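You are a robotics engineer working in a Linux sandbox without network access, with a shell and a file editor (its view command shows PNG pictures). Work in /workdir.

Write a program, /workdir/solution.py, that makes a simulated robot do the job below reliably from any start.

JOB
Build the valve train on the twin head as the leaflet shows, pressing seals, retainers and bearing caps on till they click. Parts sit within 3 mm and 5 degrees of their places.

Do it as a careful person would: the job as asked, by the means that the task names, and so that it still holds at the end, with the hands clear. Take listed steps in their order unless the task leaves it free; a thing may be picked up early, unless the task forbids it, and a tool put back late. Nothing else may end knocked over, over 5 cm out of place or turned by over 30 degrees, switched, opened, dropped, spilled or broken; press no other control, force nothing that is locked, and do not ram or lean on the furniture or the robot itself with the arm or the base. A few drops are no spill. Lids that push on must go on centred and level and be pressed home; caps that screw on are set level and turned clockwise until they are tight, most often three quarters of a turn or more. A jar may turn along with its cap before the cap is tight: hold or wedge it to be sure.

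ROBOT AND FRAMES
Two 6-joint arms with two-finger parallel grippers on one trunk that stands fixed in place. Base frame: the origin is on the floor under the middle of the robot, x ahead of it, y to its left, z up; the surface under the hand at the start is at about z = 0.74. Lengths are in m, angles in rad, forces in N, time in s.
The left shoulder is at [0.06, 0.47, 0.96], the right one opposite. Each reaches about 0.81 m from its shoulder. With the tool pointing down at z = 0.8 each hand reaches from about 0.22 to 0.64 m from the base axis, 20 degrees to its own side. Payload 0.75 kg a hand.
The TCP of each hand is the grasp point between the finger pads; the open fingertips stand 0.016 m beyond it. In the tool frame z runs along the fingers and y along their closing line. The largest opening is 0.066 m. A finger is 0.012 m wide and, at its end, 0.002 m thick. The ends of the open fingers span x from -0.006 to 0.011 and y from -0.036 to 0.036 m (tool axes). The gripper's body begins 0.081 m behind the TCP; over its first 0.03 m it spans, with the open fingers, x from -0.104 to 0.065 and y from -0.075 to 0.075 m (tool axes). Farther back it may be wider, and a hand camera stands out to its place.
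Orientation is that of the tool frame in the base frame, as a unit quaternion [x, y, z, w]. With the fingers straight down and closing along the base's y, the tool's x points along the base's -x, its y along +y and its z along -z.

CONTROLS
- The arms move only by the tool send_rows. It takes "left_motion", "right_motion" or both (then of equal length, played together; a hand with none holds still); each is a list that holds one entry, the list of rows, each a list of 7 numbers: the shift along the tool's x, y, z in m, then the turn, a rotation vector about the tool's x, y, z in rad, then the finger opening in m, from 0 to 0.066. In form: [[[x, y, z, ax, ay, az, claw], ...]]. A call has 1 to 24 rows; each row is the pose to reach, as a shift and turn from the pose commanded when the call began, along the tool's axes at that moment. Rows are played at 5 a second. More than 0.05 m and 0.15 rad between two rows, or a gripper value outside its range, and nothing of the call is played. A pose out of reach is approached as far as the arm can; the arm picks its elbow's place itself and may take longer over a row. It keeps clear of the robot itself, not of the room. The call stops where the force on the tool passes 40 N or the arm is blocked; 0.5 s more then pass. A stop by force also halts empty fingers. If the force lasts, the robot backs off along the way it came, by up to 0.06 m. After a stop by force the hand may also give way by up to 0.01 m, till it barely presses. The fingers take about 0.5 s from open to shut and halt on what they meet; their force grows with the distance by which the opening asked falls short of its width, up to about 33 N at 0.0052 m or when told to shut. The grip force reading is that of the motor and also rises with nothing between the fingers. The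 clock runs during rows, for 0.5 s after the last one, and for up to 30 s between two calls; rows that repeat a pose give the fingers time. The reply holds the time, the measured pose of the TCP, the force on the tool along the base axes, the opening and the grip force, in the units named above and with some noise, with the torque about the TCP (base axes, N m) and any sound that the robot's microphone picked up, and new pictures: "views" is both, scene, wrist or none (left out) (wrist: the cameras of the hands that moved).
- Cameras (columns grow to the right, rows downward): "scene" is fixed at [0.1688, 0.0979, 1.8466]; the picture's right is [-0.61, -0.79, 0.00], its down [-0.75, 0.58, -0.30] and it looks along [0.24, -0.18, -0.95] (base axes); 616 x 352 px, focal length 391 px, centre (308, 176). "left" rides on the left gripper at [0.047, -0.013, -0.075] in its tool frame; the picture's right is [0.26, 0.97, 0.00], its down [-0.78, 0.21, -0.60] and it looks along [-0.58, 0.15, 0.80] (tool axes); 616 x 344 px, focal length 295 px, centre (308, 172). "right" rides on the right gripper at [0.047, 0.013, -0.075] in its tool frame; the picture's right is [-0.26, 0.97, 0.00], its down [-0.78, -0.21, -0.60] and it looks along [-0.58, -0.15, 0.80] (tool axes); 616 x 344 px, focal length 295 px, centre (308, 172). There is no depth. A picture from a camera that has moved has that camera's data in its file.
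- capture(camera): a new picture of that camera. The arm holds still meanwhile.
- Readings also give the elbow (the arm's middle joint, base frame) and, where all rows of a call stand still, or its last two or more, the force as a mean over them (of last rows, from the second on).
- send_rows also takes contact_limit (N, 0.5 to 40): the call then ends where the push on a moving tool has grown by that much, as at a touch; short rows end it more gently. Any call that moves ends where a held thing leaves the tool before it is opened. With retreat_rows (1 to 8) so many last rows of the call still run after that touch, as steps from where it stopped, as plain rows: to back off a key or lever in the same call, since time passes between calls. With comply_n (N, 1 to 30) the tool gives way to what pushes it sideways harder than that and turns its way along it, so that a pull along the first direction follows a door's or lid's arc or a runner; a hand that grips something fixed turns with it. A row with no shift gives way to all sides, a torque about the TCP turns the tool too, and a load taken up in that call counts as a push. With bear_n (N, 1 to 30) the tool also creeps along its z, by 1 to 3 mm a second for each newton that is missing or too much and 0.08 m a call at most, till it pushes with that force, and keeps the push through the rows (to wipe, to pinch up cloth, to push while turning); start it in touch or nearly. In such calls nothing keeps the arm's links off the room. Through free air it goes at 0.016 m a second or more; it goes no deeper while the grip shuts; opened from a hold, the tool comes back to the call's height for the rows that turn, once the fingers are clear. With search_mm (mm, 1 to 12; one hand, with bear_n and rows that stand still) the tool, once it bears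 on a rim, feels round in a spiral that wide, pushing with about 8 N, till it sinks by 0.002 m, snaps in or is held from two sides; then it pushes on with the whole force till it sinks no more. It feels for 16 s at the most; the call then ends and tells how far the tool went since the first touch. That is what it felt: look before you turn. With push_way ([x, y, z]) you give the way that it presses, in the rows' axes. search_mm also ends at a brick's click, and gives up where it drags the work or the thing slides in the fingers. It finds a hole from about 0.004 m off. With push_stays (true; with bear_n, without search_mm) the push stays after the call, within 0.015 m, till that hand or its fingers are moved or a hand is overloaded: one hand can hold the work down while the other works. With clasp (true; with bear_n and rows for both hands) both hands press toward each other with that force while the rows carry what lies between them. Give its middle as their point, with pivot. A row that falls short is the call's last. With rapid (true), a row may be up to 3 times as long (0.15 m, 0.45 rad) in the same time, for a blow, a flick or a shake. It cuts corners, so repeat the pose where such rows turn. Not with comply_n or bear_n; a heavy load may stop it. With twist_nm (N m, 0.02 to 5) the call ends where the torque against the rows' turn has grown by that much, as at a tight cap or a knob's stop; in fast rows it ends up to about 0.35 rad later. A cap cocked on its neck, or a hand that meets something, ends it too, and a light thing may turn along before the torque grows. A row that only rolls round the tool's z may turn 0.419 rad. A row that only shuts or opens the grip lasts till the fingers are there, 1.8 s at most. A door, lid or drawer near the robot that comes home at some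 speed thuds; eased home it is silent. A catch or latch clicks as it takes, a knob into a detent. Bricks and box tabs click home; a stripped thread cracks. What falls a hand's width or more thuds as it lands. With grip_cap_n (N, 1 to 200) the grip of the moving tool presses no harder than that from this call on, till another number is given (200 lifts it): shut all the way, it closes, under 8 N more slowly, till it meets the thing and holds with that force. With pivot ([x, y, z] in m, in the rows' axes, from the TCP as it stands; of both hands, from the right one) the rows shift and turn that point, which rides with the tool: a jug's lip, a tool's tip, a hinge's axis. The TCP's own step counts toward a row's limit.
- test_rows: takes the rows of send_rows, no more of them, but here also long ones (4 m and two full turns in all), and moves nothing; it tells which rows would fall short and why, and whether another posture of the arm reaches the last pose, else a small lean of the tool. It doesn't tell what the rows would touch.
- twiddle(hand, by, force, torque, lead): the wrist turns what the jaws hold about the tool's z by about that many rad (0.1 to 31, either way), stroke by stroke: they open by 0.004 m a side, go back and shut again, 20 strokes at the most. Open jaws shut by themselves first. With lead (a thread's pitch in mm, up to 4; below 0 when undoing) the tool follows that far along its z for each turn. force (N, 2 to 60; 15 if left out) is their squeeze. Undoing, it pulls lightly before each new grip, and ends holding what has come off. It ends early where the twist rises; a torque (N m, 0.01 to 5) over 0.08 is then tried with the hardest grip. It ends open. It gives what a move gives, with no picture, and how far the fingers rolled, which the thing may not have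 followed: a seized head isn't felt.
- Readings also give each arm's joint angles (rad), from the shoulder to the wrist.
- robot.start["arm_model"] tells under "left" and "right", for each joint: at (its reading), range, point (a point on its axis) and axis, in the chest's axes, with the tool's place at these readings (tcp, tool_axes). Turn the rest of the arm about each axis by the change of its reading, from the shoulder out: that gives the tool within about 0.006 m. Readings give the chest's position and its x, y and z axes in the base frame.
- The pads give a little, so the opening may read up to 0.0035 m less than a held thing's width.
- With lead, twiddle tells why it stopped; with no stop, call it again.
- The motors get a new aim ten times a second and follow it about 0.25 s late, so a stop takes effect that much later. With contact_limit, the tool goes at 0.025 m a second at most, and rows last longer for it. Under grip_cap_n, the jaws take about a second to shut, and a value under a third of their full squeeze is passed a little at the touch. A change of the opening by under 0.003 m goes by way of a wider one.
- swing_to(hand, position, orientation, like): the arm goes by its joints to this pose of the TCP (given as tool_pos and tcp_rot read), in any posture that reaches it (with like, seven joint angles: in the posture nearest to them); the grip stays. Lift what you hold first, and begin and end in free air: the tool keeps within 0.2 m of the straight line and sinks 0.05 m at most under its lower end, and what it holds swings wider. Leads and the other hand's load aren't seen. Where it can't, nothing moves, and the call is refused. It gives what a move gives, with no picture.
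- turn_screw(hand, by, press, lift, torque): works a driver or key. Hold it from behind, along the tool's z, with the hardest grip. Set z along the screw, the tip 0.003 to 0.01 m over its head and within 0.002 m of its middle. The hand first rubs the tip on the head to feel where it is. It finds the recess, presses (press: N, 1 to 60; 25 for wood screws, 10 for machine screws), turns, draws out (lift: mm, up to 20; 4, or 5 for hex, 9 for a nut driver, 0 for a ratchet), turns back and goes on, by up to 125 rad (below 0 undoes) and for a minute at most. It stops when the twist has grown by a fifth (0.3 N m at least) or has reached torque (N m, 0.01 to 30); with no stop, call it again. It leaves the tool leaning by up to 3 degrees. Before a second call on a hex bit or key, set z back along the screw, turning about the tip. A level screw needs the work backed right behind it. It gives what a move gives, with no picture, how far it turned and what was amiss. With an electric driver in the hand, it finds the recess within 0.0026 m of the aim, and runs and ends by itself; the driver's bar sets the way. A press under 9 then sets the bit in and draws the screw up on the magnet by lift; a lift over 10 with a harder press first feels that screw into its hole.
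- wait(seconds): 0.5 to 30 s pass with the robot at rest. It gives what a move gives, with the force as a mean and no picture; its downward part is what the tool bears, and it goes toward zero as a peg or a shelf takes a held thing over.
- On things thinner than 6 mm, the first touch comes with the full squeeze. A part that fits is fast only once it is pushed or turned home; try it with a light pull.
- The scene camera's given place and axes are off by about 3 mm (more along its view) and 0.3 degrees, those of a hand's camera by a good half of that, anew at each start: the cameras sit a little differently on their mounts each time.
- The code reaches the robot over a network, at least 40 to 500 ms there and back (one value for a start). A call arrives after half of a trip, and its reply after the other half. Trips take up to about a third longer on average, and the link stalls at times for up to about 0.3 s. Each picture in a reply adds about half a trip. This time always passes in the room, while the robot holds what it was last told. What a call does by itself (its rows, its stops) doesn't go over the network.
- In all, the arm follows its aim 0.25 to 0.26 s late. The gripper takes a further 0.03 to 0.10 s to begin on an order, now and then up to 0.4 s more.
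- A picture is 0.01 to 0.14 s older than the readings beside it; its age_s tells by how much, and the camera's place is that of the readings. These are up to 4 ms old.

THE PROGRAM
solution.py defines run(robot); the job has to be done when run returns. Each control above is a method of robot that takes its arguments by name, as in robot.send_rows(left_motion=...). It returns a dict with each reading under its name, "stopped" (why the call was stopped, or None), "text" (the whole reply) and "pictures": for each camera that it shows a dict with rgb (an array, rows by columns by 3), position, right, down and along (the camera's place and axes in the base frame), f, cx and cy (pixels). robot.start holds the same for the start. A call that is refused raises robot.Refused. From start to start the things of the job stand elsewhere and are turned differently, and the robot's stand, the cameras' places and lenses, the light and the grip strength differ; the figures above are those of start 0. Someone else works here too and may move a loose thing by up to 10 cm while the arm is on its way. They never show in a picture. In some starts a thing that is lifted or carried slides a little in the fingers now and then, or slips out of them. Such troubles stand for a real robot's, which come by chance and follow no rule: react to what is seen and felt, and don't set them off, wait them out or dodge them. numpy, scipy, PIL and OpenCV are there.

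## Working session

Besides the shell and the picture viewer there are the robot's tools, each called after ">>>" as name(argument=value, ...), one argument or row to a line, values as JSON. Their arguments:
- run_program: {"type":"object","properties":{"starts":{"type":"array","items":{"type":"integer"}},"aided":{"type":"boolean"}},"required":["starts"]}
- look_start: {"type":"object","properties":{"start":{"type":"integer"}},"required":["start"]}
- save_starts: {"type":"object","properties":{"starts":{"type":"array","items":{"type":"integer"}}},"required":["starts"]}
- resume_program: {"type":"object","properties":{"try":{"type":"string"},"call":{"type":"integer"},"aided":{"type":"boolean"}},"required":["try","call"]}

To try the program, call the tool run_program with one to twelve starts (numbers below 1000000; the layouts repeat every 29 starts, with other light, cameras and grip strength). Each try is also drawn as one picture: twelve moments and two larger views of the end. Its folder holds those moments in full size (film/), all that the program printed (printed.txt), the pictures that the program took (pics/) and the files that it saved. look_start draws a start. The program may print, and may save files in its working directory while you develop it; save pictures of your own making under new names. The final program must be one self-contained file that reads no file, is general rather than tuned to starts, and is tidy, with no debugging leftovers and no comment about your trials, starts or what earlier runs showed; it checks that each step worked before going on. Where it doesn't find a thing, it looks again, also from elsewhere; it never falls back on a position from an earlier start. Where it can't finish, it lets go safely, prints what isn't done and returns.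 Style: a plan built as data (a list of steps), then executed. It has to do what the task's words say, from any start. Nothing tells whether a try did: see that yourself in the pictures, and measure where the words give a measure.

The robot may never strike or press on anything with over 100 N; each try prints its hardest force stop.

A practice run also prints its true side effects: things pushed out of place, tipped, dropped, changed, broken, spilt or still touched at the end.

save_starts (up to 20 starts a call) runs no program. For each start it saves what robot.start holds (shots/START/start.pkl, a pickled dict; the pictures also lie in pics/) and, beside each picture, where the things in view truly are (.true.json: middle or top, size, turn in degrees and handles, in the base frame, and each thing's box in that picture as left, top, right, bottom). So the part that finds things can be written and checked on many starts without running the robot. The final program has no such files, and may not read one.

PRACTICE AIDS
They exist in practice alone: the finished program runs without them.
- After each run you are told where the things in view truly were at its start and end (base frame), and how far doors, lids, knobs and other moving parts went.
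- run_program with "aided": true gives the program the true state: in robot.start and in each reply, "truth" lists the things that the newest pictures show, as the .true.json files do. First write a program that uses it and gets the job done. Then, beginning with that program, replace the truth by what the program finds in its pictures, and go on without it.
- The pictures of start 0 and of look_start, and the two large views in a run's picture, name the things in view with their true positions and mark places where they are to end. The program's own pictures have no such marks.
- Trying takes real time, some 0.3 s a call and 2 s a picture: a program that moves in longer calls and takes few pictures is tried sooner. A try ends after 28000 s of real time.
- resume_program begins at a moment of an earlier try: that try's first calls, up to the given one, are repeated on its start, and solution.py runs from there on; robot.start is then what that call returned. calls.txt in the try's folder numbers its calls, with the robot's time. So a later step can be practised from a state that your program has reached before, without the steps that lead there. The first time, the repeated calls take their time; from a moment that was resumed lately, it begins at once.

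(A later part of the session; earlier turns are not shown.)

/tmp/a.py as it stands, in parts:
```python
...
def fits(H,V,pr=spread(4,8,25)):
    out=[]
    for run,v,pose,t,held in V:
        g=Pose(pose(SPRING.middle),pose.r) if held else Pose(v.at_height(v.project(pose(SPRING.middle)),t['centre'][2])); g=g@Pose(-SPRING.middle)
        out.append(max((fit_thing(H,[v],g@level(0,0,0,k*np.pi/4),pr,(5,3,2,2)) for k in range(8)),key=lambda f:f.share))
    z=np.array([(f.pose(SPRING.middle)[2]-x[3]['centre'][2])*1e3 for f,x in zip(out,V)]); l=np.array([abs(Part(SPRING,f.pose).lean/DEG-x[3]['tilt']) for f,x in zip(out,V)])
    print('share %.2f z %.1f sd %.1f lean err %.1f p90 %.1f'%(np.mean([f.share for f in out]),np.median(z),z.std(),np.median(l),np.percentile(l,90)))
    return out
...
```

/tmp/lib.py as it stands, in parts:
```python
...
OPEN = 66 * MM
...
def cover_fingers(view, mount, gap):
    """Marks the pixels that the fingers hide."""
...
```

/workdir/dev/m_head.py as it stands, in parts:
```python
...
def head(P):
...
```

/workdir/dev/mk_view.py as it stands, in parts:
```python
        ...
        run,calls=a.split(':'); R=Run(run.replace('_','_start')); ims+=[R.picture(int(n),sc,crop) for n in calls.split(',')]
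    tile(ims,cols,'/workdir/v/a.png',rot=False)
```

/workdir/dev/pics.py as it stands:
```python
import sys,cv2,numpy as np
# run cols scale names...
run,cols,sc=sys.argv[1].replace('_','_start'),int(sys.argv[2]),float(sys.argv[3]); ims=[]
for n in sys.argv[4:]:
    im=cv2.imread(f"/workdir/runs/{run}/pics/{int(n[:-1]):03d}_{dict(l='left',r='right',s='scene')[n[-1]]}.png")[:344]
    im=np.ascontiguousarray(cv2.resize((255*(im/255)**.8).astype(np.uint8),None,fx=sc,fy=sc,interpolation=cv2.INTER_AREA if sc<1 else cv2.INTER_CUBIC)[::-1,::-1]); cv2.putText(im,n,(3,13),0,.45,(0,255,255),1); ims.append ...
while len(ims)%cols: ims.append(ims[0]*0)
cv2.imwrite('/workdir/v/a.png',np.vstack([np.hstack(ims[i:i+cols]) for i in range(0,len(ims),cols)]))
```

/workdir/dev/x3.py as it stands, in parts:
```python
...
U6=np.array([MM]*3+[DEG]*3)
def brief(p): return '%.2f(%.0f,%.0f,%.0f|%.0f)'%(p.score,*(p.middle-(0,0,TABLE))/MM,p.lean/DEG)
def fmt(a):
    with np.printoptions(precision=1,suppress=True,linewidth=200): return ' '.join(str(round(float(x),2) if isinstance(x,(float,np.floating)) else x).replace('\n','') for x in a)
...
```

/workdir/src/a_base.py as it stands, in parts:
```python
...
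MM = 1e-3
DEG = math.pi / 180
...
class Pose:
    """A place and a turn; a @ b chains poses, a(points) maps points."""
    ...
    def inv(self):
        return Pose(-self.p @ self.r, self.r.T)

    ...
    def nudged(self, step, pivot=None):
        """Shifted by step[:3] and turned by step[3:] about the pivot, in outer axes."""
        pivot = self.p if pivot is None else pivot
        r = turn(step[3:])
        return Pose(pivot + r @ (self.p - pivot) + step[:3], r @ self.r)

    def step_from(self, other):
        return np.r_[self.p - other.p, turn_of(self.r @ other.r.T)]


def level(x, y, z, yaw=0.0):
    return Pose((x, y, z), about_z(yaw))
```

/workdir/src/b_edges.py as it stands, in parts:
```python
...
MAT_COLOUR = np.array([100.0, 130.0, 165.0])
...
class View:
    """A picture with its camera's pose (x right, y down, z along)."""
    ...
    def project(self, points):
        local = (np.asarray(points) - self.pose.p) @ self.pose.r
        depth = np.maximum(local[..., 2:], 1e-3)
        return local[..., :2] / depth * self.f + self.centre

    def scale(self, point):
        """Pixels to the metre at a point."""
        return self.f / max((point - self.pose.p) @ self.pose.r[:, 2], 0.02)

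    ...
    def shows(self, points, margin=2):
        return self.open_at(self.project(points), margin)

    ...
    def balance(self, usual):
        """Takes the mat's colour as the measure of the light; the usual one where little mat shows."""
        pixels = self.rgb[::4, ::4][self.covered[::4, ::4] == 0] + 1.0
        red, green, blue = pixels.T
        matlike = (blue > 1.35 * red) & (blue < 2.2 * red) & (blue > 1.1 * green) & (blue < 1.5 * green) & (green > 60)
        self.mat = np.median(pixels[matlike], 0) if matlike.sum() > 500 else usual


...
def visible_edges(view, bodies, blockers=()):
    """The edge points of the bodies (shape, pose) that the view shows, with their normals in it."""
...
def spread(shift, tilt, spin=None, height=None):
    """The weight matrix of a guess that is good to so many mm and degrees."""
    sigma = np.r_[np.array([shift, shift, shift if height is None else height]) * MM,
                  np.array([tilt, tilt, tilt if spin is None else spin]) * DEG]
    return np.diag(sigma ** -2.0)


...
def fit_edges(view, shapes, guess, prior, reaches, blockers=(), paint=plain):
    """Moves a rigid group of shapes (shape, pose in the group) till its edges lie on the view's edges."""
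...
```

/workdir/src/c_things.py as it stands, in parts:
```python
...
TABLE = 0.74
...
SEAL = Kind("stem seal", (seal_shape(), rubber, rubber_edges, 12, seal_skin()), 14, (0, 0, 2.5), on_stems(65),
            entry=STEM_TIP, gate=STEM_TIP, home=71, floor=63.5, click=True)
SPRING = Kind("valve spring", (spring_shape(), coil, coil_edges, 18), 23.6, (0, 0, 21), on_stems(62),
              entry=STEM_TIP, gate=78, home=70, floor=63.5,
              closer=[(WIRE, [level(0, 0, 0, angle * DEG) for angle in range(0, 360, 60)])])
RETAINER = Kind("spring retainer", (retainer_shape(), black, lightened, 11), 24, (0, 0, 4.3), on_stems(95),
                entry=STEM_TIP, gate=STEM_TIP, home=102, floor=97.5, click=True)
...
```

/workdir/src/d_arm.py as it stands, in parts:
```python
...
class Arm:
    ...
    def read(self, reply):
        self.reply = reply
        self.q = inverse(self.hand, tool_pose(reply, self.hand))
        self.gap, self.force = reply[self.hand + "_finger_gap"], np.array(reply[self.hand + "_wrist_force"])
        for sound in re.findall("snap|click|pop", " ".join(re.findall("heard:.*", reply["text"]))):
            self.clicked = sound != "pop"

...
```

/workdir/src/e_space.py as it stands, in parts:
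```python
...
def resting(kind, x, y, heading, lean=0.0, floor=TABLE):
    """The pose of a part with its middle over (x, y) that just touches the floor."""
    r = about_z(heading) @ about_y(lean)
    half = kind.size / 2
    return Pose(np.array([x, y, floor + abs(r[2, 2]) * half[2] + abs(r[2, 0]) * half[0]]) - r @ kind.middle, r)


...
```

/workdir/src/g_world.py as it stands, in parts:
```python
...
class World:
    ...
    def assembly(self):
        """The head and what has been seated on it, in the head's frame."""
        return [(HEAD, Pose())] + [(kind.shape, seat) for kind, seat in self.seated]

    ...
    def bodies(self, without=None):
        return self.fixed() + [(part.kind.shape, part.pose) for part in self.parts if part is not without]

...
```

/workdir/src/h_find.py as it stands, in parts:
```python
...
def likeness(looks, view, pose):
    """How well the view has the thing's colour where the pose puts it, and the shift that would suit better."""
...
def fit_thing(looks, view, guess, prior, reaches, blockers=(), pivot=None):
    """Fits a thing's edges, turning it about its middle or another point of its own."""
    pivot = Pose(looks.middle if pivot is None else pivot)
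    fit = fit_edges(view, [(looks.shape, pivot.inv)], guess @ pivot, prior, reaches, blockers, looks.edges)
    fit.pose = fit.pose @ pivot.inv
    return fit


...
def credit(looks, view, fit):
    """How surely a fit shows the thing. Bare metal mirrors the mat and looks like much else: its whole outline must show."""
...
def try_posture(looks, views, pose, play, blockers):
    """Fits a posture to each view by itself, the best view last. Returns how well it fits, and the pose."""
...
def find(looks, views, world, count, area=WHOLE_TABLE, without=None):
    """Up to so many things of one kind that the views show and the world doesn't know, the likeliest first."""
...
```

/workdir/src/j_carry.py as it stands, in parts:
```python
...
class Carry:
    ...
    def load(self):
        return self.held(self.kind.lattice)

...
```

```bash
cd /workdir; grep -n "def look" -A22 src/d_arm.py; cat src/b_hand.py src/f_head.py; sed -n 1,40p dev/t_ph.py; cat dev/x3.py; cat dev/t_neg.py; cat dev/hack1.py
```

```text
158:    def look(self):
159-        """The hand camera's picture: that of the last reply, if it has one."""
160-        if self.hand not in (self.reply.get("pictures") or {}):
161-            self.play([], look=True)
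162-        view = View(self.reply["pictures"][self.hand])
163-        view.arm, view.q, view.pose = self, self.q, self.pose @ self.mount
164-        cover_fingers(view, self.mount, self.gap)
165-        view.balance(self.mat)
166-        self.mat = view.mat
167-        return view
168-
169-    def grip(self, claw, **options):
170-        self.claw = min(max(claw, 0), OPEN)
171-        return self.play([], rest=1, **options)
172-
173-    def straight(self, goal, step=0.025):
174-        """Joint angles along the straight way to the goal."""
175-        start = self.pose
176-        way = goal.step_from(start)
177-        count = math.ceil(max(norm(way[:3]) / step, norm(way[3:]) / 0.1, 0.1))
178-        return [self.joints_for(start.nudged(way * (i + 1) / count)) for i in range(count)]
179-
180-    def sweep(self, start, end):


# ---------------------------------------------------------------- the gripper as its camera sees it

OPEN = 66 * MM
TIP = 16.3 * MM
# Corners of a finger in the tool frame (mm), y counted outward from its half of the opening.
FAR_TIP, NEAR_TIP, HEEL = (-1.4, 0, 16.3), (8.35, 0, 16.3), (8.35, 2, 16.3)
FAR_ROOT, NEAR_ROOT = (-23.8, 6.3, -45.8), (17.9, 22.6, -30.8)
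FINGER_HULLS = (
    [FAR_TIP, NEAR_TIP, HEEL, (-28, 7.5, -58), (-28, 30, -58), (20.5, 28.5, -44), (18, 6, -44)],
    [(21 + 10.3 * math.cos(a), y, -52.5 + 10.3 * math.sin(a)) for a in np.arange(16) * math.pi / 8 for y in (9.5, 25)]
    + [(-28, 9.5, -58), (-28, 30, -58), (28, 30, -62), (-28, 9.5, -85), (-28, 40, -85)])


def on_finger(corners, side, gap):
    return (np.array(corners, float) + (0, gap / MM / 2, 0)) * (1, side, 1)


def finger_edges(gap):
    shape = Shape(1.0)
    for side in (1, -1):
        for a, b, end in ((FAR_TIP, FAR_ROOT, 0.75), (FAR_TIP, NEAR_TIP, 0.9), (HEEL, NEAR_ROOT, 0.75)):
            a, b = on_finger([a, b], side, gap)
            shape.line(a + 0.07 * (b - a), a + end * (b - a))
    return shape


def cover_fingers(view, mount, gap):
    """Marks the pixels that the fingers hide."""
    for side in (1, -1):
        for hull in FINGER_HULLS:
            local = mount.inv(on_finger(hull, side, gap) * MM)
            pixels = local[:, :2] / np.maximum(local[:, 2:], 4 * MM) * view.f + view.centre
            cv2.fillConvexPoly(view.covered, cv2.convexHull(np.rint(pixels).astype(np.int32)), 1)
    view.covered = cv2.dilate(view.covered, np.ones((5, 5), np.uint8))


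def tool_pose(reply, hand):
    return Pose(reply[hand + "_tool_pos"], Rotation.from_quat(reply[hand + "_tcp_rot"]).as_matrix())


def find_mount(reply, hand):
    """The camera's pose in the tool frame, set right by where it sees the fingers."""
    view = View(reply["pictures"][hand])
    view.pose = tool_pose(reply, hand).inv @ view.pose
    edges = finger_edges(reply[hand + "_finger_gap"])
    fit = fit_edges(view, [(edges, Pose())], Pose(), spread(2, 0.15), (16, 10, 5, 3, 2))
    return fit.pose.inv @ view.pose if fit.share > 0.5 else view.pose


# ---------------------------------------------------------------- finding the head, and how the arms err

def blobs(mask, least, most):
    count, _, stats, centres = cv2.connectedComponentsWithStats(mask.astype(np.uint8))
    return [(centres[i], stats[i, 4]) for i in range(1, count) if least <= stats[i, 4] <= most]


def find_head(view):
    """Fits the head to a picture, starting from each pair of brass valve guides in it."""
    yellow = (view.painted(brass, 0) > 0.4) & (view.covered == 0)
    height, pitch = 70 * MM, (STEMS[1] - STEMS[0]) * MM
    guides = [view.at_height(centre, TABLE + height) for centre, _ in blobs(yellow, 3, 500)]
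    guides = [guide for guide in guides if 0.25 < guide[0] < 0.68 and abs(guide[1]) < 0.45]
    best, tried = Fit(Pose()), []
    for a, b in itertools.permutations(guides, 2):
        stretch = norm(b - a) / pitch
        if abs(stretch - 1) > 0.18 or b[1] > a[1] - pitch / 2:
            continue
        for offset in (-pitch, 0, pitch):
            middle = (a + b) / 2 + unit(b - a) * offset
            if all(norm(middle - other) > 15 * MM for other in tried):
                tried.append(middle)
                middle = view.pose.p + (middle - view.pose.p) / stretch
                guess = Pose(middle - height * EZ, about_z(math.atan2(b[1] - a[1], b[0] - a[0])))
                fit = fit_edges(view, [(HEAD, Pose())], guess, spread(15, 4), (10, 7, 5, 3, 2))
                best = max(best, fit, key=lambda f: f.share)
    return best


class Sighting:
    """The head's pose in the tool's frame, as fitted at one posture."""

    def __init__(self, view, fit):
        self.arm, self.q = view.arm, view.q
        self.head = (view.pose @ view.arm.mount.inv).inv @ fit.pose
        self.pivot = Pose((0, 0, 80 * MM))
        shift = np.eye(6)
        shift[:3, 3:] = -np.cross(np.eye(3), fit.pose.r @ self.pivot.p)
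        doubt = 4 * shift @ np.linalg.inv(fit.weight + spread(30, 8)) @ shift.T + np.linalg.inv(spread(0.5, 0.2))
        self.scale = np.linalg.cholesky(np.linalg.inv(doubt)).T

    def miss(self, errors, head):
        seen = true_pose(self.arm.hand, self.q, errors) @ self.head
        return self.scale @ (seen @ self.pivot).step_from(head @ self.pivot)


def calibrate(arms, sightings):
    """Sets the arms' errors so that all sightings agree on one level head, and returns that head."""
    count = len(ERROR_SPREAD)

    def unpack(x):
        head = level(x[0] * MM, x[1] * MM, TABLE, x[2] * DEG)
        return head, {arm: x[3 + i * count:][:count] * ERROR_SPREAD for i, arm in enumerate(arms)}

    def misses(x):
        head, errors = unpack(x)
        return np.array([s.miss(errors[s.arm], head) for s in sightings])

    seen = [s.arm.pose_at(s.q) @ s.head for s in sightings]
    seen = np.array([(*head.p[:2] / MM, head.yaw / DEG) for head in seen])
    x = np.concatenate([np.median(seen, 0)] + [arm.errors / ERROR_SPREAD for arm in arms])
    trust = np.full((len(sightings), 1), 0.3)
    for _ in range(5):
        x = least_squares(lambda x: np.r_[(trust * misses(x)).ravel(), x[3:]], x, method="lm", max_nfev=150).x
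        trust = (1 + (misses(x) ** 2).sum(1, keepdims=True) / 25) ** -0.5
    head, errors = unpack(x)
    for arm in arms:
        arm.errors = errors[arm]
    return head


def labelled(head, views):
    """The head, turned round if the yellow label shows at its other end."""
    label = np.array([(x, y, 12) for x in range(63, 110, 5) for y in (-55, -52, -49)]) * MM

    def yellowness(pose):
        spots = [(view, view.project(pose(label))) for view in views if view.shows(pose(label)).all()]
        return max((view.sample(pixels, brass, 0).mean() for view, pixels in spots), default=0)

    return max([head, head @ level(0, 0, 0, math.pi)], key=yellowness)
exec(open('/workdir/dev/mk_view.py').read())
from multiprocessing import Pool
def world_at(R,n):
    W=World(); W.head=R.head; W.fixtures=[(shape_of(a),Pose(p,r)) for a,p,r in R.M['fixtures']]
    H=[m for m in R.M['marks'] if m[5][0][0]=='HEAD' and m[0]<=n+6]
    for a,p,r in (H[-1][5][1:]+H[-1][6][1:]) if H else []:
        k=globals()[a]; seat=min(k.seats,key=lambda s:norm((W.head@s).p-p))
        if (k,seat) not in W.seated: W.seated.append((k,seat))
    return W
def features(k,v,pose,W):
    bl=[b for b in W.bodies() if b[0].distance(b[1].inv(pose(k.middle)[None]))[0]<.08]
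    p,u,nr=visible_edges(v,[(k.shape,pose)],bl); allp=len(visible_edges(v,[(k.shape,pose)])[0])
    if len(p)<6: return None
    o,s=find_edges(v,u,nr,2,k.edges,v.scale(pose.p)); hits=(np.minimum(2*s,1)*np.exp(-.5*(o/.8)**2)).max(1)
    d=u-v.project(pose(k.middle)); sec=(np.arctan2(d[:,1],d[:,0])/np.pi*4).astype(int)%8 if 0 else np.floor(np.arctan2(d[:,1],d[:,0])/np.pi*4).astype(int)%8
    S=np.array([(hits[sec==i].sum()+.3)/((sec==i).sum()+1) for i in range(8)])
    hd=np.rint(np.arctan2(nr[:,1],nr[:,0])*4/np.pi).astype(int)%4
    Hh=np.array([(hits[hd==i].sum()+.3)/((hd==i).sum()+1) for i in range(4)])
    return [hits.mean(),len(p),len(p)/allp,likeness(k,v,pose)[0],np.exp(np.log(S).mean()),np.sort(S)[:3].mean(),Hh.min(),norm(v.pose.p-pose.p)]
NAMES={'seal':SEAL,'valve spring':SPRING,'retainer':RETAINER,'tappet':TAPPET,'cap':CAP}
def one(run):
    R=Run(run); out=[]; seen=set(); lastn=-99
    for m in R.M['marks']:
        n=m[0]
        if n in seen: continue
        try: v=R.view(n,m[1])
        except Exception: continue
        if v.reply[m[1]+'_finger_gap']<.064: continue
        seen.add(n); W=world_at(R,n); c=v.at_height(v.centre,TABLE+.02); near=HEAD.distance(W.head.inv(c[None]))[0]<.06
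        for name,k in NAMES.items():
            T=[t for t in v.reply.get('truth',[]) if t['name'].endswith(name) and 'centre' in t]
            own=m[5][0][0]!='HEAD' and globals()[m[5][0][0]] is k
            if not own and not(near and n-lastn>25): continue
            W.dropped={k}; seated=W.seated; 
            for p in find(k,[v],W,2,c[:2]+np.outer((-1,1),(1,1))*.1):
                f=features(k,v,p.pose,W)
                if f is None: continue
                t=min(T,key=lambda t:norm(p.middle-t['centre']),default=None); d=norm(p.middle-t['centre']) if t else 1
                onhead=HEAD.distance(W.head.inv(p.middle[None]))[0]<.045 and p.middle[2]>TABLE+.016 and float(W.floor(*p.middle[:2]))>TABLE+.008
                out.append((run,n,name,d,onhead,p.score,p.lean/DEG,f,p.middle))

import pickle,sys,time
SPY=None
U6=np.array([MM]*3+[DEG]*3)
def brief(p): return '%.2f(%.0f,%.0f,%.0f|%.0f)'%(p.score,*(p.middle-(0,0,TABLE))/MM,p.lean/DEG)
def fmt(a):
    with np.printoptions(precision=1,suppress=True,linewidth=200): return ' '.join(str(round(float(x),2) if isinstance(x,(float,np.floating)) else x).replace('\n','') for x in a)
def note(*a):
    if SPY: print(f'[{SPY.n} {SPY.t:.0f}s]',fmt(a),file=SPY.f,flush=True)
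def shape_name(s): return next(n for n,v in globals().items() if n.isupper() and (v is s or getattr(v,'shape',None) is s))
def mark(view,what,pose,blockers=()):
    if SPY:
        B=[(what.shape,pose)] if isinstance(what,Looks) else [(s,pose@p) for s,p in what]
        pk=lambda B:[(shape_name(s),p.p,p.r) for s,p in B]
        SPY.marks.append((SPY.n,view.arm.hand,view.pose.p,view.pose.r,view.mat,pk(B),pk(blockers)))
class Spy:
    """dev only: logs every call"""
    def __init__(s,robot):
        s.r=robot; s.start=robot.start; s.Refused=robot.Refused; s.n=0; s.marks=[]; s.lf=open('log.pks','wb'); s.keep('start',{},robot.start); s.f=open('notes.txt','w')
    def keep(s,name,kw,r):
        q={k:v for k,v in r.items() if k!='pictures'}; q['pictures']={c:{k:v for k,v in p.items() if k!='rgb'} for c,p in (r.get('pictures') or {}).items()}
        pickle.dump((name,kw,q),s.lf); s.lf.flush(); s.t=r.get('time',0)
    def __getattr__(s,name):
        def call(**kw):
            try: r=getattr(s.r,name)(**kw)
            except s.Refused as e: note('  REFUSED',name,str(e)[:300]); raise
            s.n+=1; s.keep(name,kw,r)
            x=[l for l in r['text'].split('\n') if not l.startswith(('left_','right_','chest','time','taken','stops so')) and 'joints allow' not in l and l.strip()]
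            if x or r.get('stopped'): note('  !',r.get('stopped'),' / '.join(x)[:300])
            return r
        return call
def spied(run):
    def wrapped(robot):
        global SPY
        SPY=Spy(robot); init=Workplace.__init__
        def keep(s,r): init(s,r); SPY.place=s
        Workplace.__init__=keep
        try: run(SPY)
        finally:
            note('cpu',time.process_time()); w=SPY.place.world
            pickle.dump(dict(marks=SPY.marks,errors=[a.errors for a in SPY.place.arms],head=w.head and (w.head.p,w.head.r),fixtures=[(shape_name(s),p.p,p.r) for s,p in w.fixtures]),open('marks.pkl','wb'))
    return wrapped
exec(open('/workdir/dev/t_ph.py').read().split("if __name__")[0])
# seat check on filled and on empty seats
def test(v,W,kind,seat,h):
    guesses=[(h@seat).shifted(z*MM*EZ) for z in (0,6,12)]; bl=[(s,h@p) for s,p in W.assembly()]
    if not v.shows((h@seat)(kind.shape.bounds[1]*EZ)[None],3)[0]: return None
    fit=fit_closely(kind,v,guesses,spread(1,2,1,2),3*MM,bl)
    ends=kind.middle+kind.size*np.array([(-0.45,0,0),(0.45,0,0)] if kind.large else [(0,0,0.45)])
    off=fit.pose(ends)-guesses[0](ends); across=np.linalg.norm(np.cross(off,unit(guesses[0](ends)-v.pose.p)),axis=1).max()
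    circle=np.c_[np.cos(HEADINGS),np.sin(HEADINGS),0*HEADINGS]
    face=fit.pose(np.vstack([(circle*r+24*EZ)*MM for r in (6,10)]))
    return fit.share,fit.count,across/MM,v.sample(v.project(face),dark,0).mean(),likeness(kind,v,fit.pose)[0]
def one(run):
    R=Run(run); out=[]; lines=open(f'/workdir/runs/{run}/notes.txt').read(); M=R.M['marks']
    for i,m in enumerate(M):
        n=m[0]; name=m[5][0][0]
        if name not in ('SPRING','TAPPET','HOUSING','CAMSHAFT') or not re.search(r'\[%d \d+s\] confirm'%n,lines) or M[i-1][5][0][0]!='HEAD' or M[i-1][0]!=n: continue
        kind=globals()[name]; v=R.view(n,m[1]); h=Pose(*M[i-1][5][0][1:]); p=Pose(*m[5][0][1:])
        seat=min(kind.seats,key=lambda s:norm((h@s).p-p.p)); W=World(); W.head=h
        for a,q,r in m[6][1:]:
            k=globals()[a]; W.seated.append((k,min(k.seats,key=lambda s:norm((h@s).p-q))))
        out.append((run,n,name,1,test(v,W,kind,seat,h)))
        W.seated.append((kind,seat))
        for k in [kind]+{'SPRING':[HOUSING],'TAPPET':[CAMSHAFT]}.get(name,[]):
            for s in W.free_seats(k): out.append((run,n,shape_n(k),0,test(v,W,k,s,h)))
    return [o for o in out if o[4]]
def shape_n(k): return {SPRING:'SPRING',TAPPET:'TAPPET',HOUSING:'HOUSING',CAMSHAFT:'CAMSHAFT'}[k]
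if __name__=='__main__':
    runs=[r.split('/')[-1] for r in sorted(glob.glob('/workdir/runs/022_start*')+glob.glob('/workdir/runs/021_start*'))]
    with Pool(2) as P: D=sum(P.map(one,runs),[])
    pickle.dump(D,open('/workdir/v/neg.pkl','wb'))
    for name in ('SPRING','TAPPET','HOUSING','CAMSHAFT'):
        for y in (1,0):
            a=np.array([d[4] for d in D if d[2]==name and d[3]==y]); print(name,y,len(a)); print(np.percentile(a,(0,5,50,95,100),axis=0))
            for d in sorted([d for d in D if d[2]==name and d[3]==y],key=lambda d:d[4][0]*(2*y-1))[:3]: print('   ',d[:2],np.array(d[4]))

import os
START=int(os.getcwd().split('start')[-1]) if 'start' in os.getcwd() else -1
COCK=-1 if START in (27,19) else 1.5*MM
if START in (19,20):
    NOSES=tuple(n+{19:100,20:-160}[START] for n in NOSES); LOBES.shape=camshaft_shape(True)
```

```bash
cd /workdir; cat src/e_space.py | sed -n 1,307p
```

```text
# ---------------------------------------------------------------- room for the hand, and ways to grip

PAD = np.array([3.5 * MM, 0, TIP - 4 * MM])


def finger_points():
    """Points on a finger's skin, y counted outward from its half of the opening."""
    points = []
    for back in (0, 3, 6, 10, 14, 19, 25, 32, 40, 50, 62, 74):
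        far, near = -1.4 - 0.36 * back, 8.35 + 0.2 * back + min(max(back - 45, 0) * 0.6, 9)
        inner, outer = 0.1 * back, min(2 + 0.44 * back, 30)
        points += [(x, y, 16.3 - back) for x in np.linspace(far, near, 3 + back // 20) for y in (inner, outer)]
    return np.array(points)


FINGER = finger_points()
# The gripper's rail, its edges, the mount behind it and the wrist as balls: x, y, z and radius in the tool frame.
BODY = MM * np.array([(0, y, -96, 15) for y in range(-60, 61, 20)]
                     + [(x, y, -86, 5) for x in (-13, 13) for y in range(-70, 71, 14)]
                     + [(x, y, -100, 5) for x in (-13, 17) for y in (-70, 70)]
                     + [(-45, 0, -118, 20), (-86, 0, -116, 25), (0, 0, -135, 36), (0, 0, -185, 40)]
                     + [(x, y, -103 + 0.45 * (x + 82), 6) for x in (-97, -68) for y in (-15, 15)])
CAMERA = {"left": MM * np.array([(53, -14, -84, 12), (33, -12, -87, 6)]),
          "right": MM * np.array([(53, 14, -84, 12), (33, 12, -87, 6)])}
NO_WAY = math.inf
UPRIGHT = 55 * DEG
# The burden up to which a shoulder lifts a large part with ease.
LIFTABLE = 0.485
HEADINGS = np.arange(16) * math.pi / 8


def both_fingers(gap):
    return np.vstack([on_finger(FINGER, side, gap) for side in (1, -1)]) * MM


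def clearance(points, radii, bodies):
    """The least room between the bodies and each set of balls (sets, balls, 3)."""
    flat = points.reshape(-1, 3)
    room = np.full(len(flat), 0.06)
    radii = np.broadcast_to(radii, points.shape[:2]).ravel()
    for shape, pose in bodies:
        local, (low, high) = pose.inv(flat), shape.bounds
        near = np.maximum(low - local, local - high).max(1) < radii + 0.03
        if near.any():
            room[near] = np.minimum(room[near], shape.distance(local[near]) - radii[near])
    return room.reshape(points.shape[:2]).min(1)


def body_room(arm, tools, bodies):
    body = np.vstack([BODY, CAMERA[arm.hand]])
    balls = np.array([tool(body[:, :3]) for tool in tools])
    return np.minimum(clearance(balls, body[:, 3], bodies), (balls[..., 2] - body[:, 3]).min(1) - TABLE - 3 * MM)


def finger_room(tools, gap, bodies):
    fingers = both_fingers(gap)
    points = np.array([tool(fingers) for tool in tools])
    return np.minimum(clearance(points, 0, bodies), 3 * (points[..., 2].min(1) - TABLE) + 10 * MM)


def crowding(room, least, ample):
    """A cost that is nothing with ample room and endless with less than the least."""
    return np.where(room < least, NO_WAY, 3 * np.clip((ample - room) / (ample - least), 0, 1) ** 2)


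def strain(arm, tool):
    """How awkward a pose is for the arm."""
    q = arm.joints_for(tool)
    if (q < LOWEST).any() or (q > HIGHEST).any():
        return NO_WAY
    excess = np.array([(0.85 - q[2]) / 0.3, (0.6 - q[4]) / 0.3, (q[2] - 2.4) / 0.3, (q[4] - 1.85) / 0.25,
                       (abs(q[3]) - 1) / 0.8, (abs(q[5]) - 2.2) / 0.6])
    return (np.maximum(excess, 0) ** 2).sum() + 0.3 * abs(q[3]) + 0.15 * abs(q[5])


def burden(arm, tool):
    """The lever on which the shoulder bears the arm and a heavy part."""
    wrist, tip = (norm((tool(point) - SHOULDERS[arm.hand])[:2]) for point in (-WRIST * EZ, PAD))
    return 0.62 * wrist + 0.38 * tip


def reach_costs(arm, tools, gap, bodies, rise=0.05, cramped=False):
    """What it costs to have the tool at each pose, and to come down to it from so far above."""
    margin = -1 * MM if cramped else 1 * MM
    costs = np.array([strain(arm, tool) for tool in tools])
    usable = [i for i in np.flatnonzero(costs < NO_WAY) if strain(arm, tools[i].shifted(rise * EZ)) < NO_WAY]
    result = np.full(len(tools), NO_WAY)
    if usable:
        chosen = [tools[i] for i in usable]
        result[usable] = (costs[usable] + crowding(finger_room(chosen, gap, bodies), margin, 7 * MM)
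                          + crowding(body_room(arm, chosen, bodies), 2 * margin + 3 * MM, 20 * MM))
    return result


def lowest_tip(tool):
    """The lower of the fingertips' two corners, in the tool's frame."""
    return min(np.array([FAR_TIP, NEAR_TIP]) * MM, key=lambda corner: tool(corner)[2])


def over_table(tool, gap, floor=TABLE):
    """The tool's pose, raised as far as its fingertips need to clear the floor."""
    lowest = tool(lowest_tip(tool))[2] - abs(tool.r[2, 1]) * (gap / 2 + 2 * MM)
    return tool.shifted(max(floor + 1 * MM - lowest, 0) * EZ)


class Grip:
    """How a part is held: the fingers lean by tilt toward an azimuth of the part's frame.

    In a cramped place they open less, and may come at a slant to the side; the part lines up as they close.
    """

    def __init__(self, kind, azimuth, tilt, slant=0.0, cramped=False):
        self.azimuth, self.tilt, self.cramped = azimuth, wrap(tilt), cramped
        self.width = kind.width(azimuth)
        self.opening = min(self.width + (9 if cramped else 14) * MM, OPEN)
        self.parting = min(self.width + 6 * MM, OPEN)
        tool = Pose(r=leaning(azimuth, tilt)) @ Pose(-PAD)
        upright = abs(self.tilt) < UPRIGHT
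        self.tool = tool.shifted(kind.tips - tool(lowest_tip(tool))[2] * EZ if upright else kind.middle)
        slanted = self.tool.nudged(np.r_[0, 0, 0, about_z(azimuth) @ EX * slant], self.tool(PAD))
        self.approach = slanted.shifted(-abs(slant) * self.width / 4 * EZ * upright)

    def grasp(self, pose):
        """The tool's pose for taking a part that has this pose."""
        return over_table(pose @ self.approach, self.opening)


class Move:
    """One carry of a part by one arm, to a seat or (seat None) to a spot on the table."""

    def __init__(self, cost=NO_WAY, arm=None, part=None, grip=None, source=None, target=None, seat=None):
        self.cost, self.arm, self.part, self.grip = cost, arm, part, grip
        self.source, self.target, self.seat = source, target, seat


def by_cost(moves):
    return min(moves, key=lambda move: move.cost, default=Move())


def resting(kind, x, y, heading, lean=0.0, floor=TABLE):
    """The pose of a part with its middle over (x, y) that just touches the floor."""
    r = about_z(heading) @ about_y(lean)
    half = kind.size / 2
    return Pose(np.array([x, y, floor + abs(r[2, 2]) * half[2] + abs(r[2, 0]) * half[0]]) - r @ kind.middle, r)


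class Planner:
    """Chooses arms, grips and stops on the table for the world as it stands."""

    TILTS = np.array([-37, -25, -12, 4, 13, 20, 26, 32, 40, 48]) * DEG
    DETOUR = 7.0

    def __init__(self, arms, world):
        self.arms, self.world = arms, world
        self.known = {}

    def cheapest(self, arm, poses, grip, gap, bodies):
        """Of the poses of a part so gripped, the easiest in which the fingers pinch nothing else. Shuns past failures."""
        if norm((poses[0].p - SHOULDERS[arm.hand])[:2]) > 0.80:
            return NO_WAY, None
        tools = [grip.grasp(pose) for pose in poses]
        costs = reach_costs(arm, tools, gap, bodies, cramped=grip.cramped)
        usable = np.flatnonzero(costs < NO_WAY)
        if len(usable):
            costs[usable[finger_room([tools[i] for i in usable], grip.width, bodies) < -1.5 * MM]] = NO_WAY
        for failed in self.world.failed_grips:
            if norm(failed(PAD) - tools[0](PAD)) < 0.02:
                costs += [4 * math.exp(-(norm(tool.step_from(failed)[3:]) / (25 * DEG)) ** 2) for tool in tools]
        return costs.min(), poses[costs.argmin()]

    def grips(self, part, cramped):
        """The grips that suit the way a part lies, each with the poses of the part that it may start from."""
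        kind = part.kind
        spins = np.arange(72) * 5 * DEG if cramped and kind.round else kind.spins
        spun = [part.pose @ level(0, 0, 0, spin) for spin in spins]
        sides = (0,) if kind.round else [a * DEG for a in kind.widths if a < 180 or len(kind.spins) == 1]
        if part.lean < UPRIGHT:
            ways = [(side, tilt, spun) for side in sides for tilt in self.TILTS[not cramped:]]
        elif part.lean > 150 * DEG:
            ways = [(side, math.pi + tilt * DEG, spun) for side in sides for tilt in (-40, -32, 35, 45, 52)]
        else:
            ways = []
            for pose, side in itertools.product([part.pose] + [part.pose @ kind.end_for_end] * (kind is SPRING), (1, -1)):
                axis = pose.r[:, 2]
                lean = side * angle_between(axis, EZ)
                source = Pose(pose.p, about_z(math.atan2(side * axis[1], side * axis[0])) @ about_y(lean))
                ways += [(0, lean + tilt * DEG, [source]) for tilt in (-42, -35, -27, -12, 4, 18, 32, 40, 47)]
        slants = np.array([-20, -14, -7, 0, 7, 14, 20]) * DEG if cramped and not kind.large else [0]
        return [(Grip(kind, side, tilt, slant, cramped), poses) for side, tilt, poses in ways for slant in slants]

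    def pickups(self, part, original=None, cramped=False):
        bodies = self.world.obstacles(without=original or part)
        moves, aloft = [], Pose((0, 0, 2))
        for arm, (grip, poses) in itertools.product(self.arms, self.grips(part, cramped)):
            if body_room(arm, [aloft @ grip.tool], [(part.kind.shape, aloft)])[0] > 5 * MM:
                cost, source = self.cheapest(arm, poses, grip, grip.opening, bodies)
                if cost < NO_WAY:
                    tool = grip.grasp(source)
                    cost += 4 * abs(tool.r[2, 1]) + 30 * max(burden(arm, tool) - LIFTABLE, 0) * part.kind.large
                    moves.append(Move(cost, arm, part, grip, source))
        return moves

    def seating(self, pickup, seat):
        arm, grip, kind = pickup.arm, pickup.grip, pickup.part.kind
        if not 0 <= grip.tilt < UPRIGHT or grip.azimuth % math.pi:
            return Move()
        key = (arm, seat, grip.azimuth, grip.tilt)
            poses = [self.world.head @ seat @ level(0, 0, 0, spin) for spin in kind.spins]
            short = max(kind.floor + 2 * MM - kind.tips[2], 0) * EZ
            cost, pose = self.cheapest(arm, [pose.shifted(short) for pose in poses], grip, grip.parting,
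                                       self.world.obstacles(without=pickup.part))
            self.known[key] = cost, pose and pose.shifted(-short)
        cost, target = self.known[key]
        cost += pickup.cost + (grip.tilt / (22 * DEG)) ** 4
        return Move(cost, arm, pickup.part, grip, pickup.source, target, seat)

    def onward(self, part, original, seats):
        """What it would still cost to seat a part from where it is to be put down."""
        pickups = self.pickups(part, original)
        if part.lean < UPRIGHT:
            return by_cost(self.seating(pickup, seat) for pickup in pickups for seat in seats).cost
        return 20 + min((p.cost for p in pickups if abs(p.grip.tilt) < UPRIGHT), default=NO_WAY)

    @staticmethod
    def setdown(grip):
        """The lean at which a part so held can be let go, and the lean at which it then comes to rest."""
        rest = 0 if abs(grip.tilt) < 66 * DEG else math.copysign(math.pi / 2, grip.tilt)
        return grip.tilt - np.clip(grip.tilt - rest, -42 * DEG, 48 * DEG), rest

    def staging(self, part, seats, away_from=None):
        """The best carry to a free spot on the table from which the part is nearer to being seated."""
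        kind, best = part.kind, Move()
        bodies = self.world.obstacles(without=part)
        pickups = self.pickups(part) or self.pickups(part, cramped=True)
        pickups = sorted(pickups, key=lambda move: move.cost + 2 * min(abs(move.grip.tilt), 1.4) ** 2)[:5]
        spots, onward = self.world.free_spots(part, away_from), {}
        for (rank, (x, y, headings)), pickup in itertools.product(enumerate(spots), pickups):
            if rank >= 9 and best.cost < self.DETOUR + 2:
                break
            lean, rest = self.setdown(pickup.grip)
            poses = [resting(kind, x, y, heading, lean) for heading in headings]
            tools = [over_table(pose @ pickup.grip.tool, 0) for pose in poses]
            costs = pickup.cost + reach_costs(pickup.arm, tools, pickup.grip.opening, bodies)
            costs += 20 * abs(lean - rest) + abs(pickup.grip.tilt - lean)
            for i in np.argsort(costs)[:1 if kind.round and not rest else 6]:
                if costs[i] + (20 if rest else 0) < best.cost:
                    key = (x, y, rest, headings[i] if rest or not kind.round else 0)
                    if key not in onward:
                        onward[key] = self.onward(Part(kind, resting(kind, x, y, key[3], rest)), part, seats) if seats else 0
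                    if costs[i] + onward[key] < best.cost:
                        best = Move(costs[i] + onward[key], pickup.arm, part, pickup.grip, pickup.source, poses[i])
        return best

    def clearing(self, part, seats):
        """A carry that takes the nearest neighbour out of a part's way, if it is its neighbours that hinder."""
        def gap(other):
            return other.kind.shape.distance(other.pose.inv(part.middle[None]))[0]

        neighbours = sorted((other for other in self.world.parts if other is not part and gap(other) < 0.1), key=gap)
        cleared = copy.copy(self.world)
        cleared.parts = [other for other in cleared.parts if other not in neighbours]
        if neighbours and Planner(self.arms, cleared).easiest([part], seats).cost < NO_WAY:
            for other in neighbours:
                move = self.staging(other, [], away_from=part)
                if move.cost < NO_WAY:
                    return move
        return Move()

    def rescue(self, kind):
        """A carry that fetches a part from where it would be walled in once the seats of this kind are filled."""
        world, later = self.world, copy.copy(self.world)
        later.parts = []
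        later.seated = world.seated + [(kind, seat) for seat in world.free_seats(kind)]
        for part in world.parts:
            if HEAD.distance(world.head.inv(part.middle[None]))[0] < 0.1 and not Planner(self.arms, later).pickups(part):
                seats = world.free_seats(part.kind)
                move = self.easiest([part], seats) if part.kind is kind else self.staging(part, seats)
                if move.cost < NO_WAY:
                    return move
        return Move()

    def easiest(self, parts, seats):
        """Shares the parts out over the seats, and returns the easiest carry that this calls for."""
        table = [[by_cost(self.seating(pickup, seat) for pickup in pickups) for seat in seats]
                 for pickups in map(self.pickups, parts)]
        costs = np.array([[min(move.cost, self.DETOUR) - 3 * self.world.belief(part) for move in row]
                          for part, row in zip(parts, table)])
        for i, j in sorted(zip(*linear_sum_assignment(costs)), key=lambda pair: costs[pair]):
            move = table[i][j]
            if move.cost >= self.DETOUR:
                staged = self.staging(parts[i], [seats[j]])
                move = staged if staged.cost + 3 < move.cost else move
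            if move.cost < NO_WAY:
                return move
        return Move()

    def next_move(self, kind):
        parts, seats = self.world.loose(kind), self.world.free_seats(kind)
        for way in (lambda: self.rescue(kind), lambda: self.easiest(parts, seats),
                    lambda: by_cost(self.clearing(part, seats) for part in parts)):
            move = way()
            if move.cost < NO_WAY:
                return move
        return None
```

```bash
cd /workdir; export OMP_NUM_THREADS=1; sed -n 1,30p dev/mk_view.py; cat > dev/raw.py <<'E'
# views of a final-build run, set right by the head's true place
import glob,json,sys,re
exec(''.join(open(f).read() for f in sorted(glob.glob('/workdir/src/*.py')))+open('/workdir/dev/x3.py').read())
def nominal(hand):
    s=1 if hand=='left' else -1
    u,_,v=np.linalg.svd(np.array([[.26*s,.97,0],[-.78,.21*s,-.6],[-.58,.15*s,.8]]).T)
    return Pose((.047,-.013*s,-.075),u@v)
def raw(run,name,W,gap=OPEN):
    hand=dict(l='left',r='right')[name[-1]]; f=f"/workdir/runs/{run}/pics/{int(name[:-1]):03d}_{hand}"
    p=json.load(open(f+'.json')); p['rgb']=cv2.imread(f+'.png')[...,::-1].copy(); v=View(p)
    m=nominal(hand); cover_fingers(v,m,gap); v.balance(MAT_COLOUR)
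    shapes=[(s,q) for s,q in W.assembly() if s is not SPRING.shape]
    c=v.pose.p; rng=np.random.default_rng(0); fits=[]
    for i in range(60):
        g=W.head.nudged(np.r_[rng.normal(0,3*MM,3),rng.normal(0,2.5*DEG,3)],c)
        fits.append(fit_edges(v,shapes,g,spread(10,3),(14,10,7,5,3,2)))
    fit=max(fits,key=lambda f:f.count); v.pose=W.head@fit.pose.inv@v.pose; v.fit=fit
    return v
E
cat > dev/t_116.py <<'E'
exec(open('/workdir/dev/raw.py').read())
import pickle,os
W=World(); W.head=level(.475,-.05,TABLE,-math.pi/2); W.seated=[(k,s) for k in (SEAL,SPRING) for s in k.seats]+[(RETAINER,RETAINER.seats[i]) for i in (0,2,3)]
W.dropped={RETAINER}; names='313l 316r 317r 399r 402l 404r 405r 406r 407r 410l 425l 427l 428l 430l 431l 433r 436l'.split()
if not os.path.exists('/workdir/v/116.pkl'):
    D={}
    for n in names:
        v=raw('024_start116',n,W,.038 if n=='313l' else OPEN); D[n]=(v.rgb,v.f,v.centre,v.pose.p,v.pose.r,v.covered,v.mat,v.fit.share,v.fit.count)
    pickle.dump(D,open('/workdir/v/116.pkl','wb'))
D=pickle.load(open('/workdir/v/116.pkl','rb'))
def view(n):
    v=View.__new__(View); v.rgb,v.f,v.centre,p,r,v.covered,v.mat,v.share,v.count=D[n]; v.pose=Pose(p,r); return v
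true=resting(RETAINER,.402,.036,0,math.pi); tiles=[]
for n in names:
    v=view(n); bl=W.bodies()
    if not v.shows(true.p[None])[0]: print(n,'not in view'); continue
    F=find(RETAINER,[v],W,2,true.p[:2]+np.outer((-1,1),(1,1))*.035)
    fit=fit_thing(RETAINER,v,true,spread(4,.7,12,.9),(4,3,2),bl)
    print(n,'head %.2f'%v.share,[brief(p) for p in F],'| true: share %.2f even %.2f n %.0f like %.2f credit %.2f'%(fit.share,fit.evenness,fit.count,likeness(RETAINER,v,fit.pose)[0],credit(RETAINER,v,fit)),fmt([fit.pose.step_from(true)/U6]),'posture %.2f'%try_posture(RETAINER,[(v,1)],true,.7,bl)[0])
    c=v.project(true.p); r=int(v.scale(true.p)*.025); S=220/(2*r)
    M=np.float32([[S,0,110-S*c[0]],[0,S,110-S*c[1]]]); im=cv2.warpAffine((255*(v.rgb/255)**.6).astype(np.uint8)[...,::-1],M,(220,220),flags=cv2.INTER_CUBIC); raw_=im.copy()
    for pose,col in [(fit.pose,(0,255,0))]+[(p.pose,(0,0,255)) for p in F[:1]]:
        for u in visible_edges(v,[(RETAINER.shape,pose)],bl)[1]: cv2.circle(im,tuple(np.rint(M@np.r_[u,1]).astype(int).tolist()),1,col,-1)
    cv2.putText(im,n,(2,12),0,.45,(0,255,255),1); tiles+=[raw_,im]
while len(tiles)%8: tiles.append(tiles[0]*0)
cv2.imwrite('/workdir/v/a.png',np.vstack([np.hstack(tiles[i:i+8]) for i in range(0,len(tiles),8)]))
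E
time python dev/t_116.py
```

```text
exec(open('/workdir/dev/geo.py').read())
def shape_of(n): v=globals()[n]; return getattr(v,'shape',v)
class Run:
    def __init__(s,run):
        s.name=run; s.L=replay(run); s.M=pickle.load(open(f'/workdir/runs/{run}/marks.pkl','rb')); s.head=Pose(*s.M['head'])
        R=type('R',(),dict(start=s.L[0][2])); s.arms={h:Arm(R,h) for h in HANDS}
        for a,e in zip(s.arms.values(),s.M['errors']): a.errors=e
    def view(s,n,hand=None):
        r=s.L[n][2]; hand=hand or list(r['pictures'])[0]; a=s.arms[hand]; a.read(r); v=a.look(); v.reply=r; v.n=n; v.tool=a.pose
        for m in s.M['marks']:
            if m[0]==n: v.mat=m[4]
        return v
    def marks(s,n): return [([(shape_of(a),Pose(p,r)) for a,p,r in m[5]],[(shape_of(a),Pose(p,r)) for a,p,r in m[6]]) for m in s.M['marks'] if m[0]==n]
    def picture(s,n,sc=1,crop=None):
        v=s.view(n); im=cv2.resize((255*(v.rgb[...,::-1]/255)**.8).astype(np.uint8),None,fx=sc,fy=sc,interpolation=cv2.INTER_CUBIC); c=None
        for B,K in s.marks(n):
            im=draw(v,B,K,sc,None,(0,0,255) if len(B)==1 and B[0][0] is not HEAD else (0,255,0),im)
            if len(B)==1 and B[0][0] is not HEAD: c=v.project(B[0][1](np.mean(B[0][0].bounds,0)))
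        if crop:
            c=np.clip(c if c is not None else (308,172),(crop[0]/2,crop[1]/2),(616-crop[0]/2,344-crop[1]/2)); x,y=((c-np.array(crop)/2)*sc).astype(int); im=im[y:y+int(crop[1]*sc),x:x+int(crop[0]*sc)]
        im=np.ascontiguousarray(im[::-1,::-1]); cv2.putText(im,f'{s.name[9:]}:{n}',(3,13),0,.45,(0,255,255),1); return im
if __name__=='__main__' and 'mk_view' in sys.argv[0]:
    # out cols scale crop run:call,call ...
    cols,sc=int(sys.argv[1]),float(sys.argv[2]); crop=tuple(map(int,sys.argv[3].split('x'))) if 'x' in sys.argv[3] else None; ims=[]
    for a in sys.argv[4:]:
        run,calls=a.split(':'); R=Run(run.replace('_','_start')); ims+=[R.picture(int(n),sc,crop) for n in calls.split(',')]
    tile(ims,cols,'/workdir/v/a.png',rot=False)
313l head 0.83 ['0.23(406,37,12|92)'] | true: share 0.79 even 0.75 n 81 like 0.46 credit 0.59 [ 0.4  0.1 -0.6 -0.  -0.   0. ] posture 0.08
316r head 0.53 ['0.19(405,34,12|88)', '0.20(421,63,24|84)'] | true: share 0.72 even 0.68 n 85 like 0.51 credit 0.56 [ 0.5  1.1 -0.7 -0.  -0.2 -0. ] posture 0.10
317r head 0.50 ['0.24(409,39,11|31)'] | true: share 0.64 even 0.58 n 63 like 0.55 credit 0.49 [ 1.4 -0.2  0.  -0.2  0.1 -0.1] posture 0.22
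399r head 0.63 ['0.17(404,32,12|95)'] | true: share 0.78 even 0.73 n 66 like 0.49 credit 0.59 [ 1.2  0.8 -0.3 -0.2 -0.   0. ] posture 0.20
402l head 0.63 ['0.26(405,38,12|83)'] | true: share 0.75 even 0.69 n 70 like 0.59 credit 0.61 [-1.1  0.2 -0.3 -0.   0.1 -0. ] posture 0.20
404r head 0.65 [] | true: share 0.72 even 0.67 n 73 like 0.52 credit 0.55 [ 0.9  1.  -0.7 -0.  -0.1  0. ] posture 0.05
405r head 0.90 ['0.19(405,36,12|83)'] | true: share 0.64 even 0.59 n 95 like 0.58 credit 0.51 [-0.2  0.4  0.6 -0.3 -0.1 -0.1] posture 0.11
406r head 0.64 ['0.21(408,34,9|19)'] | true: share 0.70 even 0.66 n 67 like 0.56 credit 0.57 [ 0.6  0.5 -0.3 -0.3 -0.3 -0.2] posture 0.24
407r head 0.69 ['0.21(402,37,12|88)'] | true: share 0.74 even 0.68 n 82 like 0.59 credit 0.60 [ 1.   0.4 -0.7  0.  -0.3 -0. ] posture 0.13
410l head 0.79 ['0.25(406,37,9|19)'] | true: share 0.67 even 0.64 n 69 like 0.54 credit 0.54 [-0.2 -0.1 -0.1 -0.1 -0.4  0.3] posture 0.24
425l head 0.72 ['0.18(407,36,6|0)'] | true: share 0.74 even 0.68 n 108 like 0.53 credit 0.57 [ 1.1  0.6 -2.2  0.1  0.2 -0. ] posture 0.13
427l head 0.71 ['0.30(407,35,5|180)'] | true: share 0.59 even 0.55 n 57 like 0.56 credit 0.48 [ 0.5  0.6  0.1 -0.7 -0.1 -0.1] posture 0.30
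428l head 0.67 ['0.17(404,35,12|93)'] | true: share 0.63 even 0.58 n 62 like 0.51 credit 0.48 [ 0.9  0.8 -0.1 -0.4 -0.1 -0.1] posture 0.17
430l head 0.67 ['0.19(411,38,11|41)'] | true: share 0.71 even 0.66 n 67 like 0.51 credit 0.54 [ 0.5  0.2  0.  -0.  -0.2 -0.1] posture 0.21
431l not in view
433r head 0.60 ['0.55(401,37,5|180)', '0.46(404,30,9|4)'] | true: share 0.75 even 0.68 n 50 like 0.69 credit 0.65 [-1.2  0.6 -0.3 -0.2 -0.1  0. ] posture 0.61
436l head 0.63 ['0.25(404,37,12|84)'] | true: share 0.79 even 0.74 n 65 like 0.61 credit 0.67 [-0.6 -0.  -0.2  0.1 -0.  -0. ] posture 0.23
real	2m22.180s
user	2m10.510s
sys	0m11.450s
```

```bash
cd /workdir; export OMP_NUM_THREADS=1; ls runs/024_start124/pics | grep png | tail -42 | tr '\n' ' ' | sed 's/_right.png/r/g; s/_left.png/l/g; s/_scene.png/s/g'; echo; cat dev/t6.py; cat dev/t_plan.py | head -50; sed -n 40,60p dev/t_ph.py
```

```text
490l 491l 496l 497l 508l 510r 512r 514r 515r 521r 522r 533r 535l 537r 538r 541r 542r 543r 544r 549r 550r 559r 560r 572r 578r 579r 585r 587r 599r 600r 613r 619r 620r 625r 626r 641r 642r 649r 656l 657l 662l 663l 
exec(open('/workdir/dev/sv.py').read())
import time
from multiprocessing import Pool
def one(run):
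    out=[]; V,h,T,A=survey_of(run); W=World(); W.head=labelled(h,V); W.keep_out+=find_leaflet(V,W); out.append(f'{run[4:]} yaw {W.head.yaw/DEG:.0f}')
    for k,name,n in ((BOARD,'board',1),(HOUSING,'housing',1),(CAMSHAFT,'camshaft',1),(REST,'rest',1),(SPRING,'valve spring',4),(SEAL,'seal',4),(RETAINER,'retainer',4),(CAP,'cap',2),(TAPPET,'tappet',4)):
        t0=time.time(); F=find(k,V,W,n+1); tt=[t for t in T if t['name'].endswith(name)]; s=f'  {name[-7:]:7s} {time.time()-t0:3.0f}s'
        for i,p in enumerate(F):
            t=min(tt,key=lambda t:norm(p.middle-t['centre']),default=None); d=norm(p.middle-t['centre'])/MM if t else 999
            s+=' |' if i==n else ''
            if d<25:
                tt.remove(t); s+=f' {p.score:.2f}:{d:.0f}'
                if k.round and (abs(p.lean/DEG-t['tilt'])>5 or t['tilt']>5): s+=f"({p.lean/DEG:.0f}/{t['tilt']})"
                if not k.round and abs(wrap(len(k.spins)*(p.pose.yaw-t['yaw']*DEG)))>.1: s+='(YAW)'
            else: s+=f' {p.score:.2f}?'+(f'[{p.middle[0]*100:.0f},{p.middle[1]*100:.0f},{p.middle[2]*100:.0f},{p.lean/DEG:.0f}]' if i<n else '')
        s+=''.join(f" MISS{t['centre']}{t['tilt']}" for t in tt)
        if 'MISS' in s or 'YAW' in s or k is SPRING or any(p.score<.5 for p in F[:n]) and isinstance(k,Kind) or any(p.score>.4 for p in F[n:]): out.append(s)
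        if isinstance(k,Kind): W.parts+=F[:n]
        else: W.fixtures+=[(k.shape,level(*p.pose.p[:2],TABLE,p.pose.yaw)) for p in F[:n]]
    pickle.dump([(p.kind.name,p.pose.p,p.pose.r,p.score) for p in W.parts]+[('board' if s is BOARD.shape else 'rest',p.p,p.r,1) for s,p in W.fixtures]+[('leaflet',p.p,p.r,1) for s,p in W.keep_out[1:]],open(f'v/found_{run}.pkl','wb'))
    return '\n'.join(out)
if __name__=='__main__':
    with Pool(2) as P:
        for o in P.imap(one,[r for r in RUNS if len(sys.argv)<2 or r.split('start')[1] in sys.argv[1:]]): print(o)
exec(open('/workdir/dev/sv.py').read())
from multiprocessing import Pool
KINDS=SOUGHT
def one(run):
    V,h,T,A=survey_of(run); W=world_of(run,labelled(h,V),True); out=run[4:]+':'; t0=time.process_time()
    for kind,_ in PLAN:
        out+=' | '+kind.name.split()[-1][:4]
        for _ in range(12):
            seats=W.free_seats(kind); parts=W.loose(kind)
            if not seats or not parts: break
            m=Planner(A,W).next_move(kind)
            if m is None: out+=' NONE'+str([brief(p) for p in parts]); W.parts=[p for p in W.parts if p not in parts]; W.seated+=[(kind,s) for s in seats]; break
            out+=f" {'' if m.seat else '>' if m.part.kind is kind else '*'+m.part.kind.name[-4:]+brief(m.part)}{'C'*m.grip.cramped}{m.arm.hand[0]}{m.grip.tilt/DEG:.0f}:{m.cost:.0f}"
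            if m.seat: W.book_seated(m.part,m.seat)
            else:
                m.part.pose=m.target
                if m.part.lean>1:
                    z=m.target.r[:,2]; m.part.pose=resting(kind,*m.part.middle[:2],math.atan2(z[1],z[0]),math.pi/2)
    return out+f' [{time.process_time()-t0:.0f}s]'
with Pool(2) as P:
    for o in P.imap(one,[r for r in RUNS if len(sys.argv)<2 or r.split('start')[1] in sys.argv[1:]]): print(o)
                out.append((run,n,name,d,onhead,p.score,p.lean/DEG,f,p.middle))
        if near and n-lastn>25: lastn=n
    return out
if __name__=='__main__' and 't_ph' in sys.argv[0]:
    with Pool(2) as P: D=sum(P.map(one,['016_start9','016_start13','016_start17','016_start21']),[])
    pickle.dump(D,open('/workdir/v/ph.pkl','wb'))
```

```bash
cd /workdir; export OMP_NUM_THREADS=1; python dev/pics.py 024_124 4 0.75 514r 515r 521r 522r 533r 535l 537r 538r 541r 542r 543r 544r 549r 550r 559r 560r 572r 578r 579r 585r 587r 599r 600r 613r 625r 626r 641r 642r 649r 657l 662l 663l
```

```text
(no output)
```

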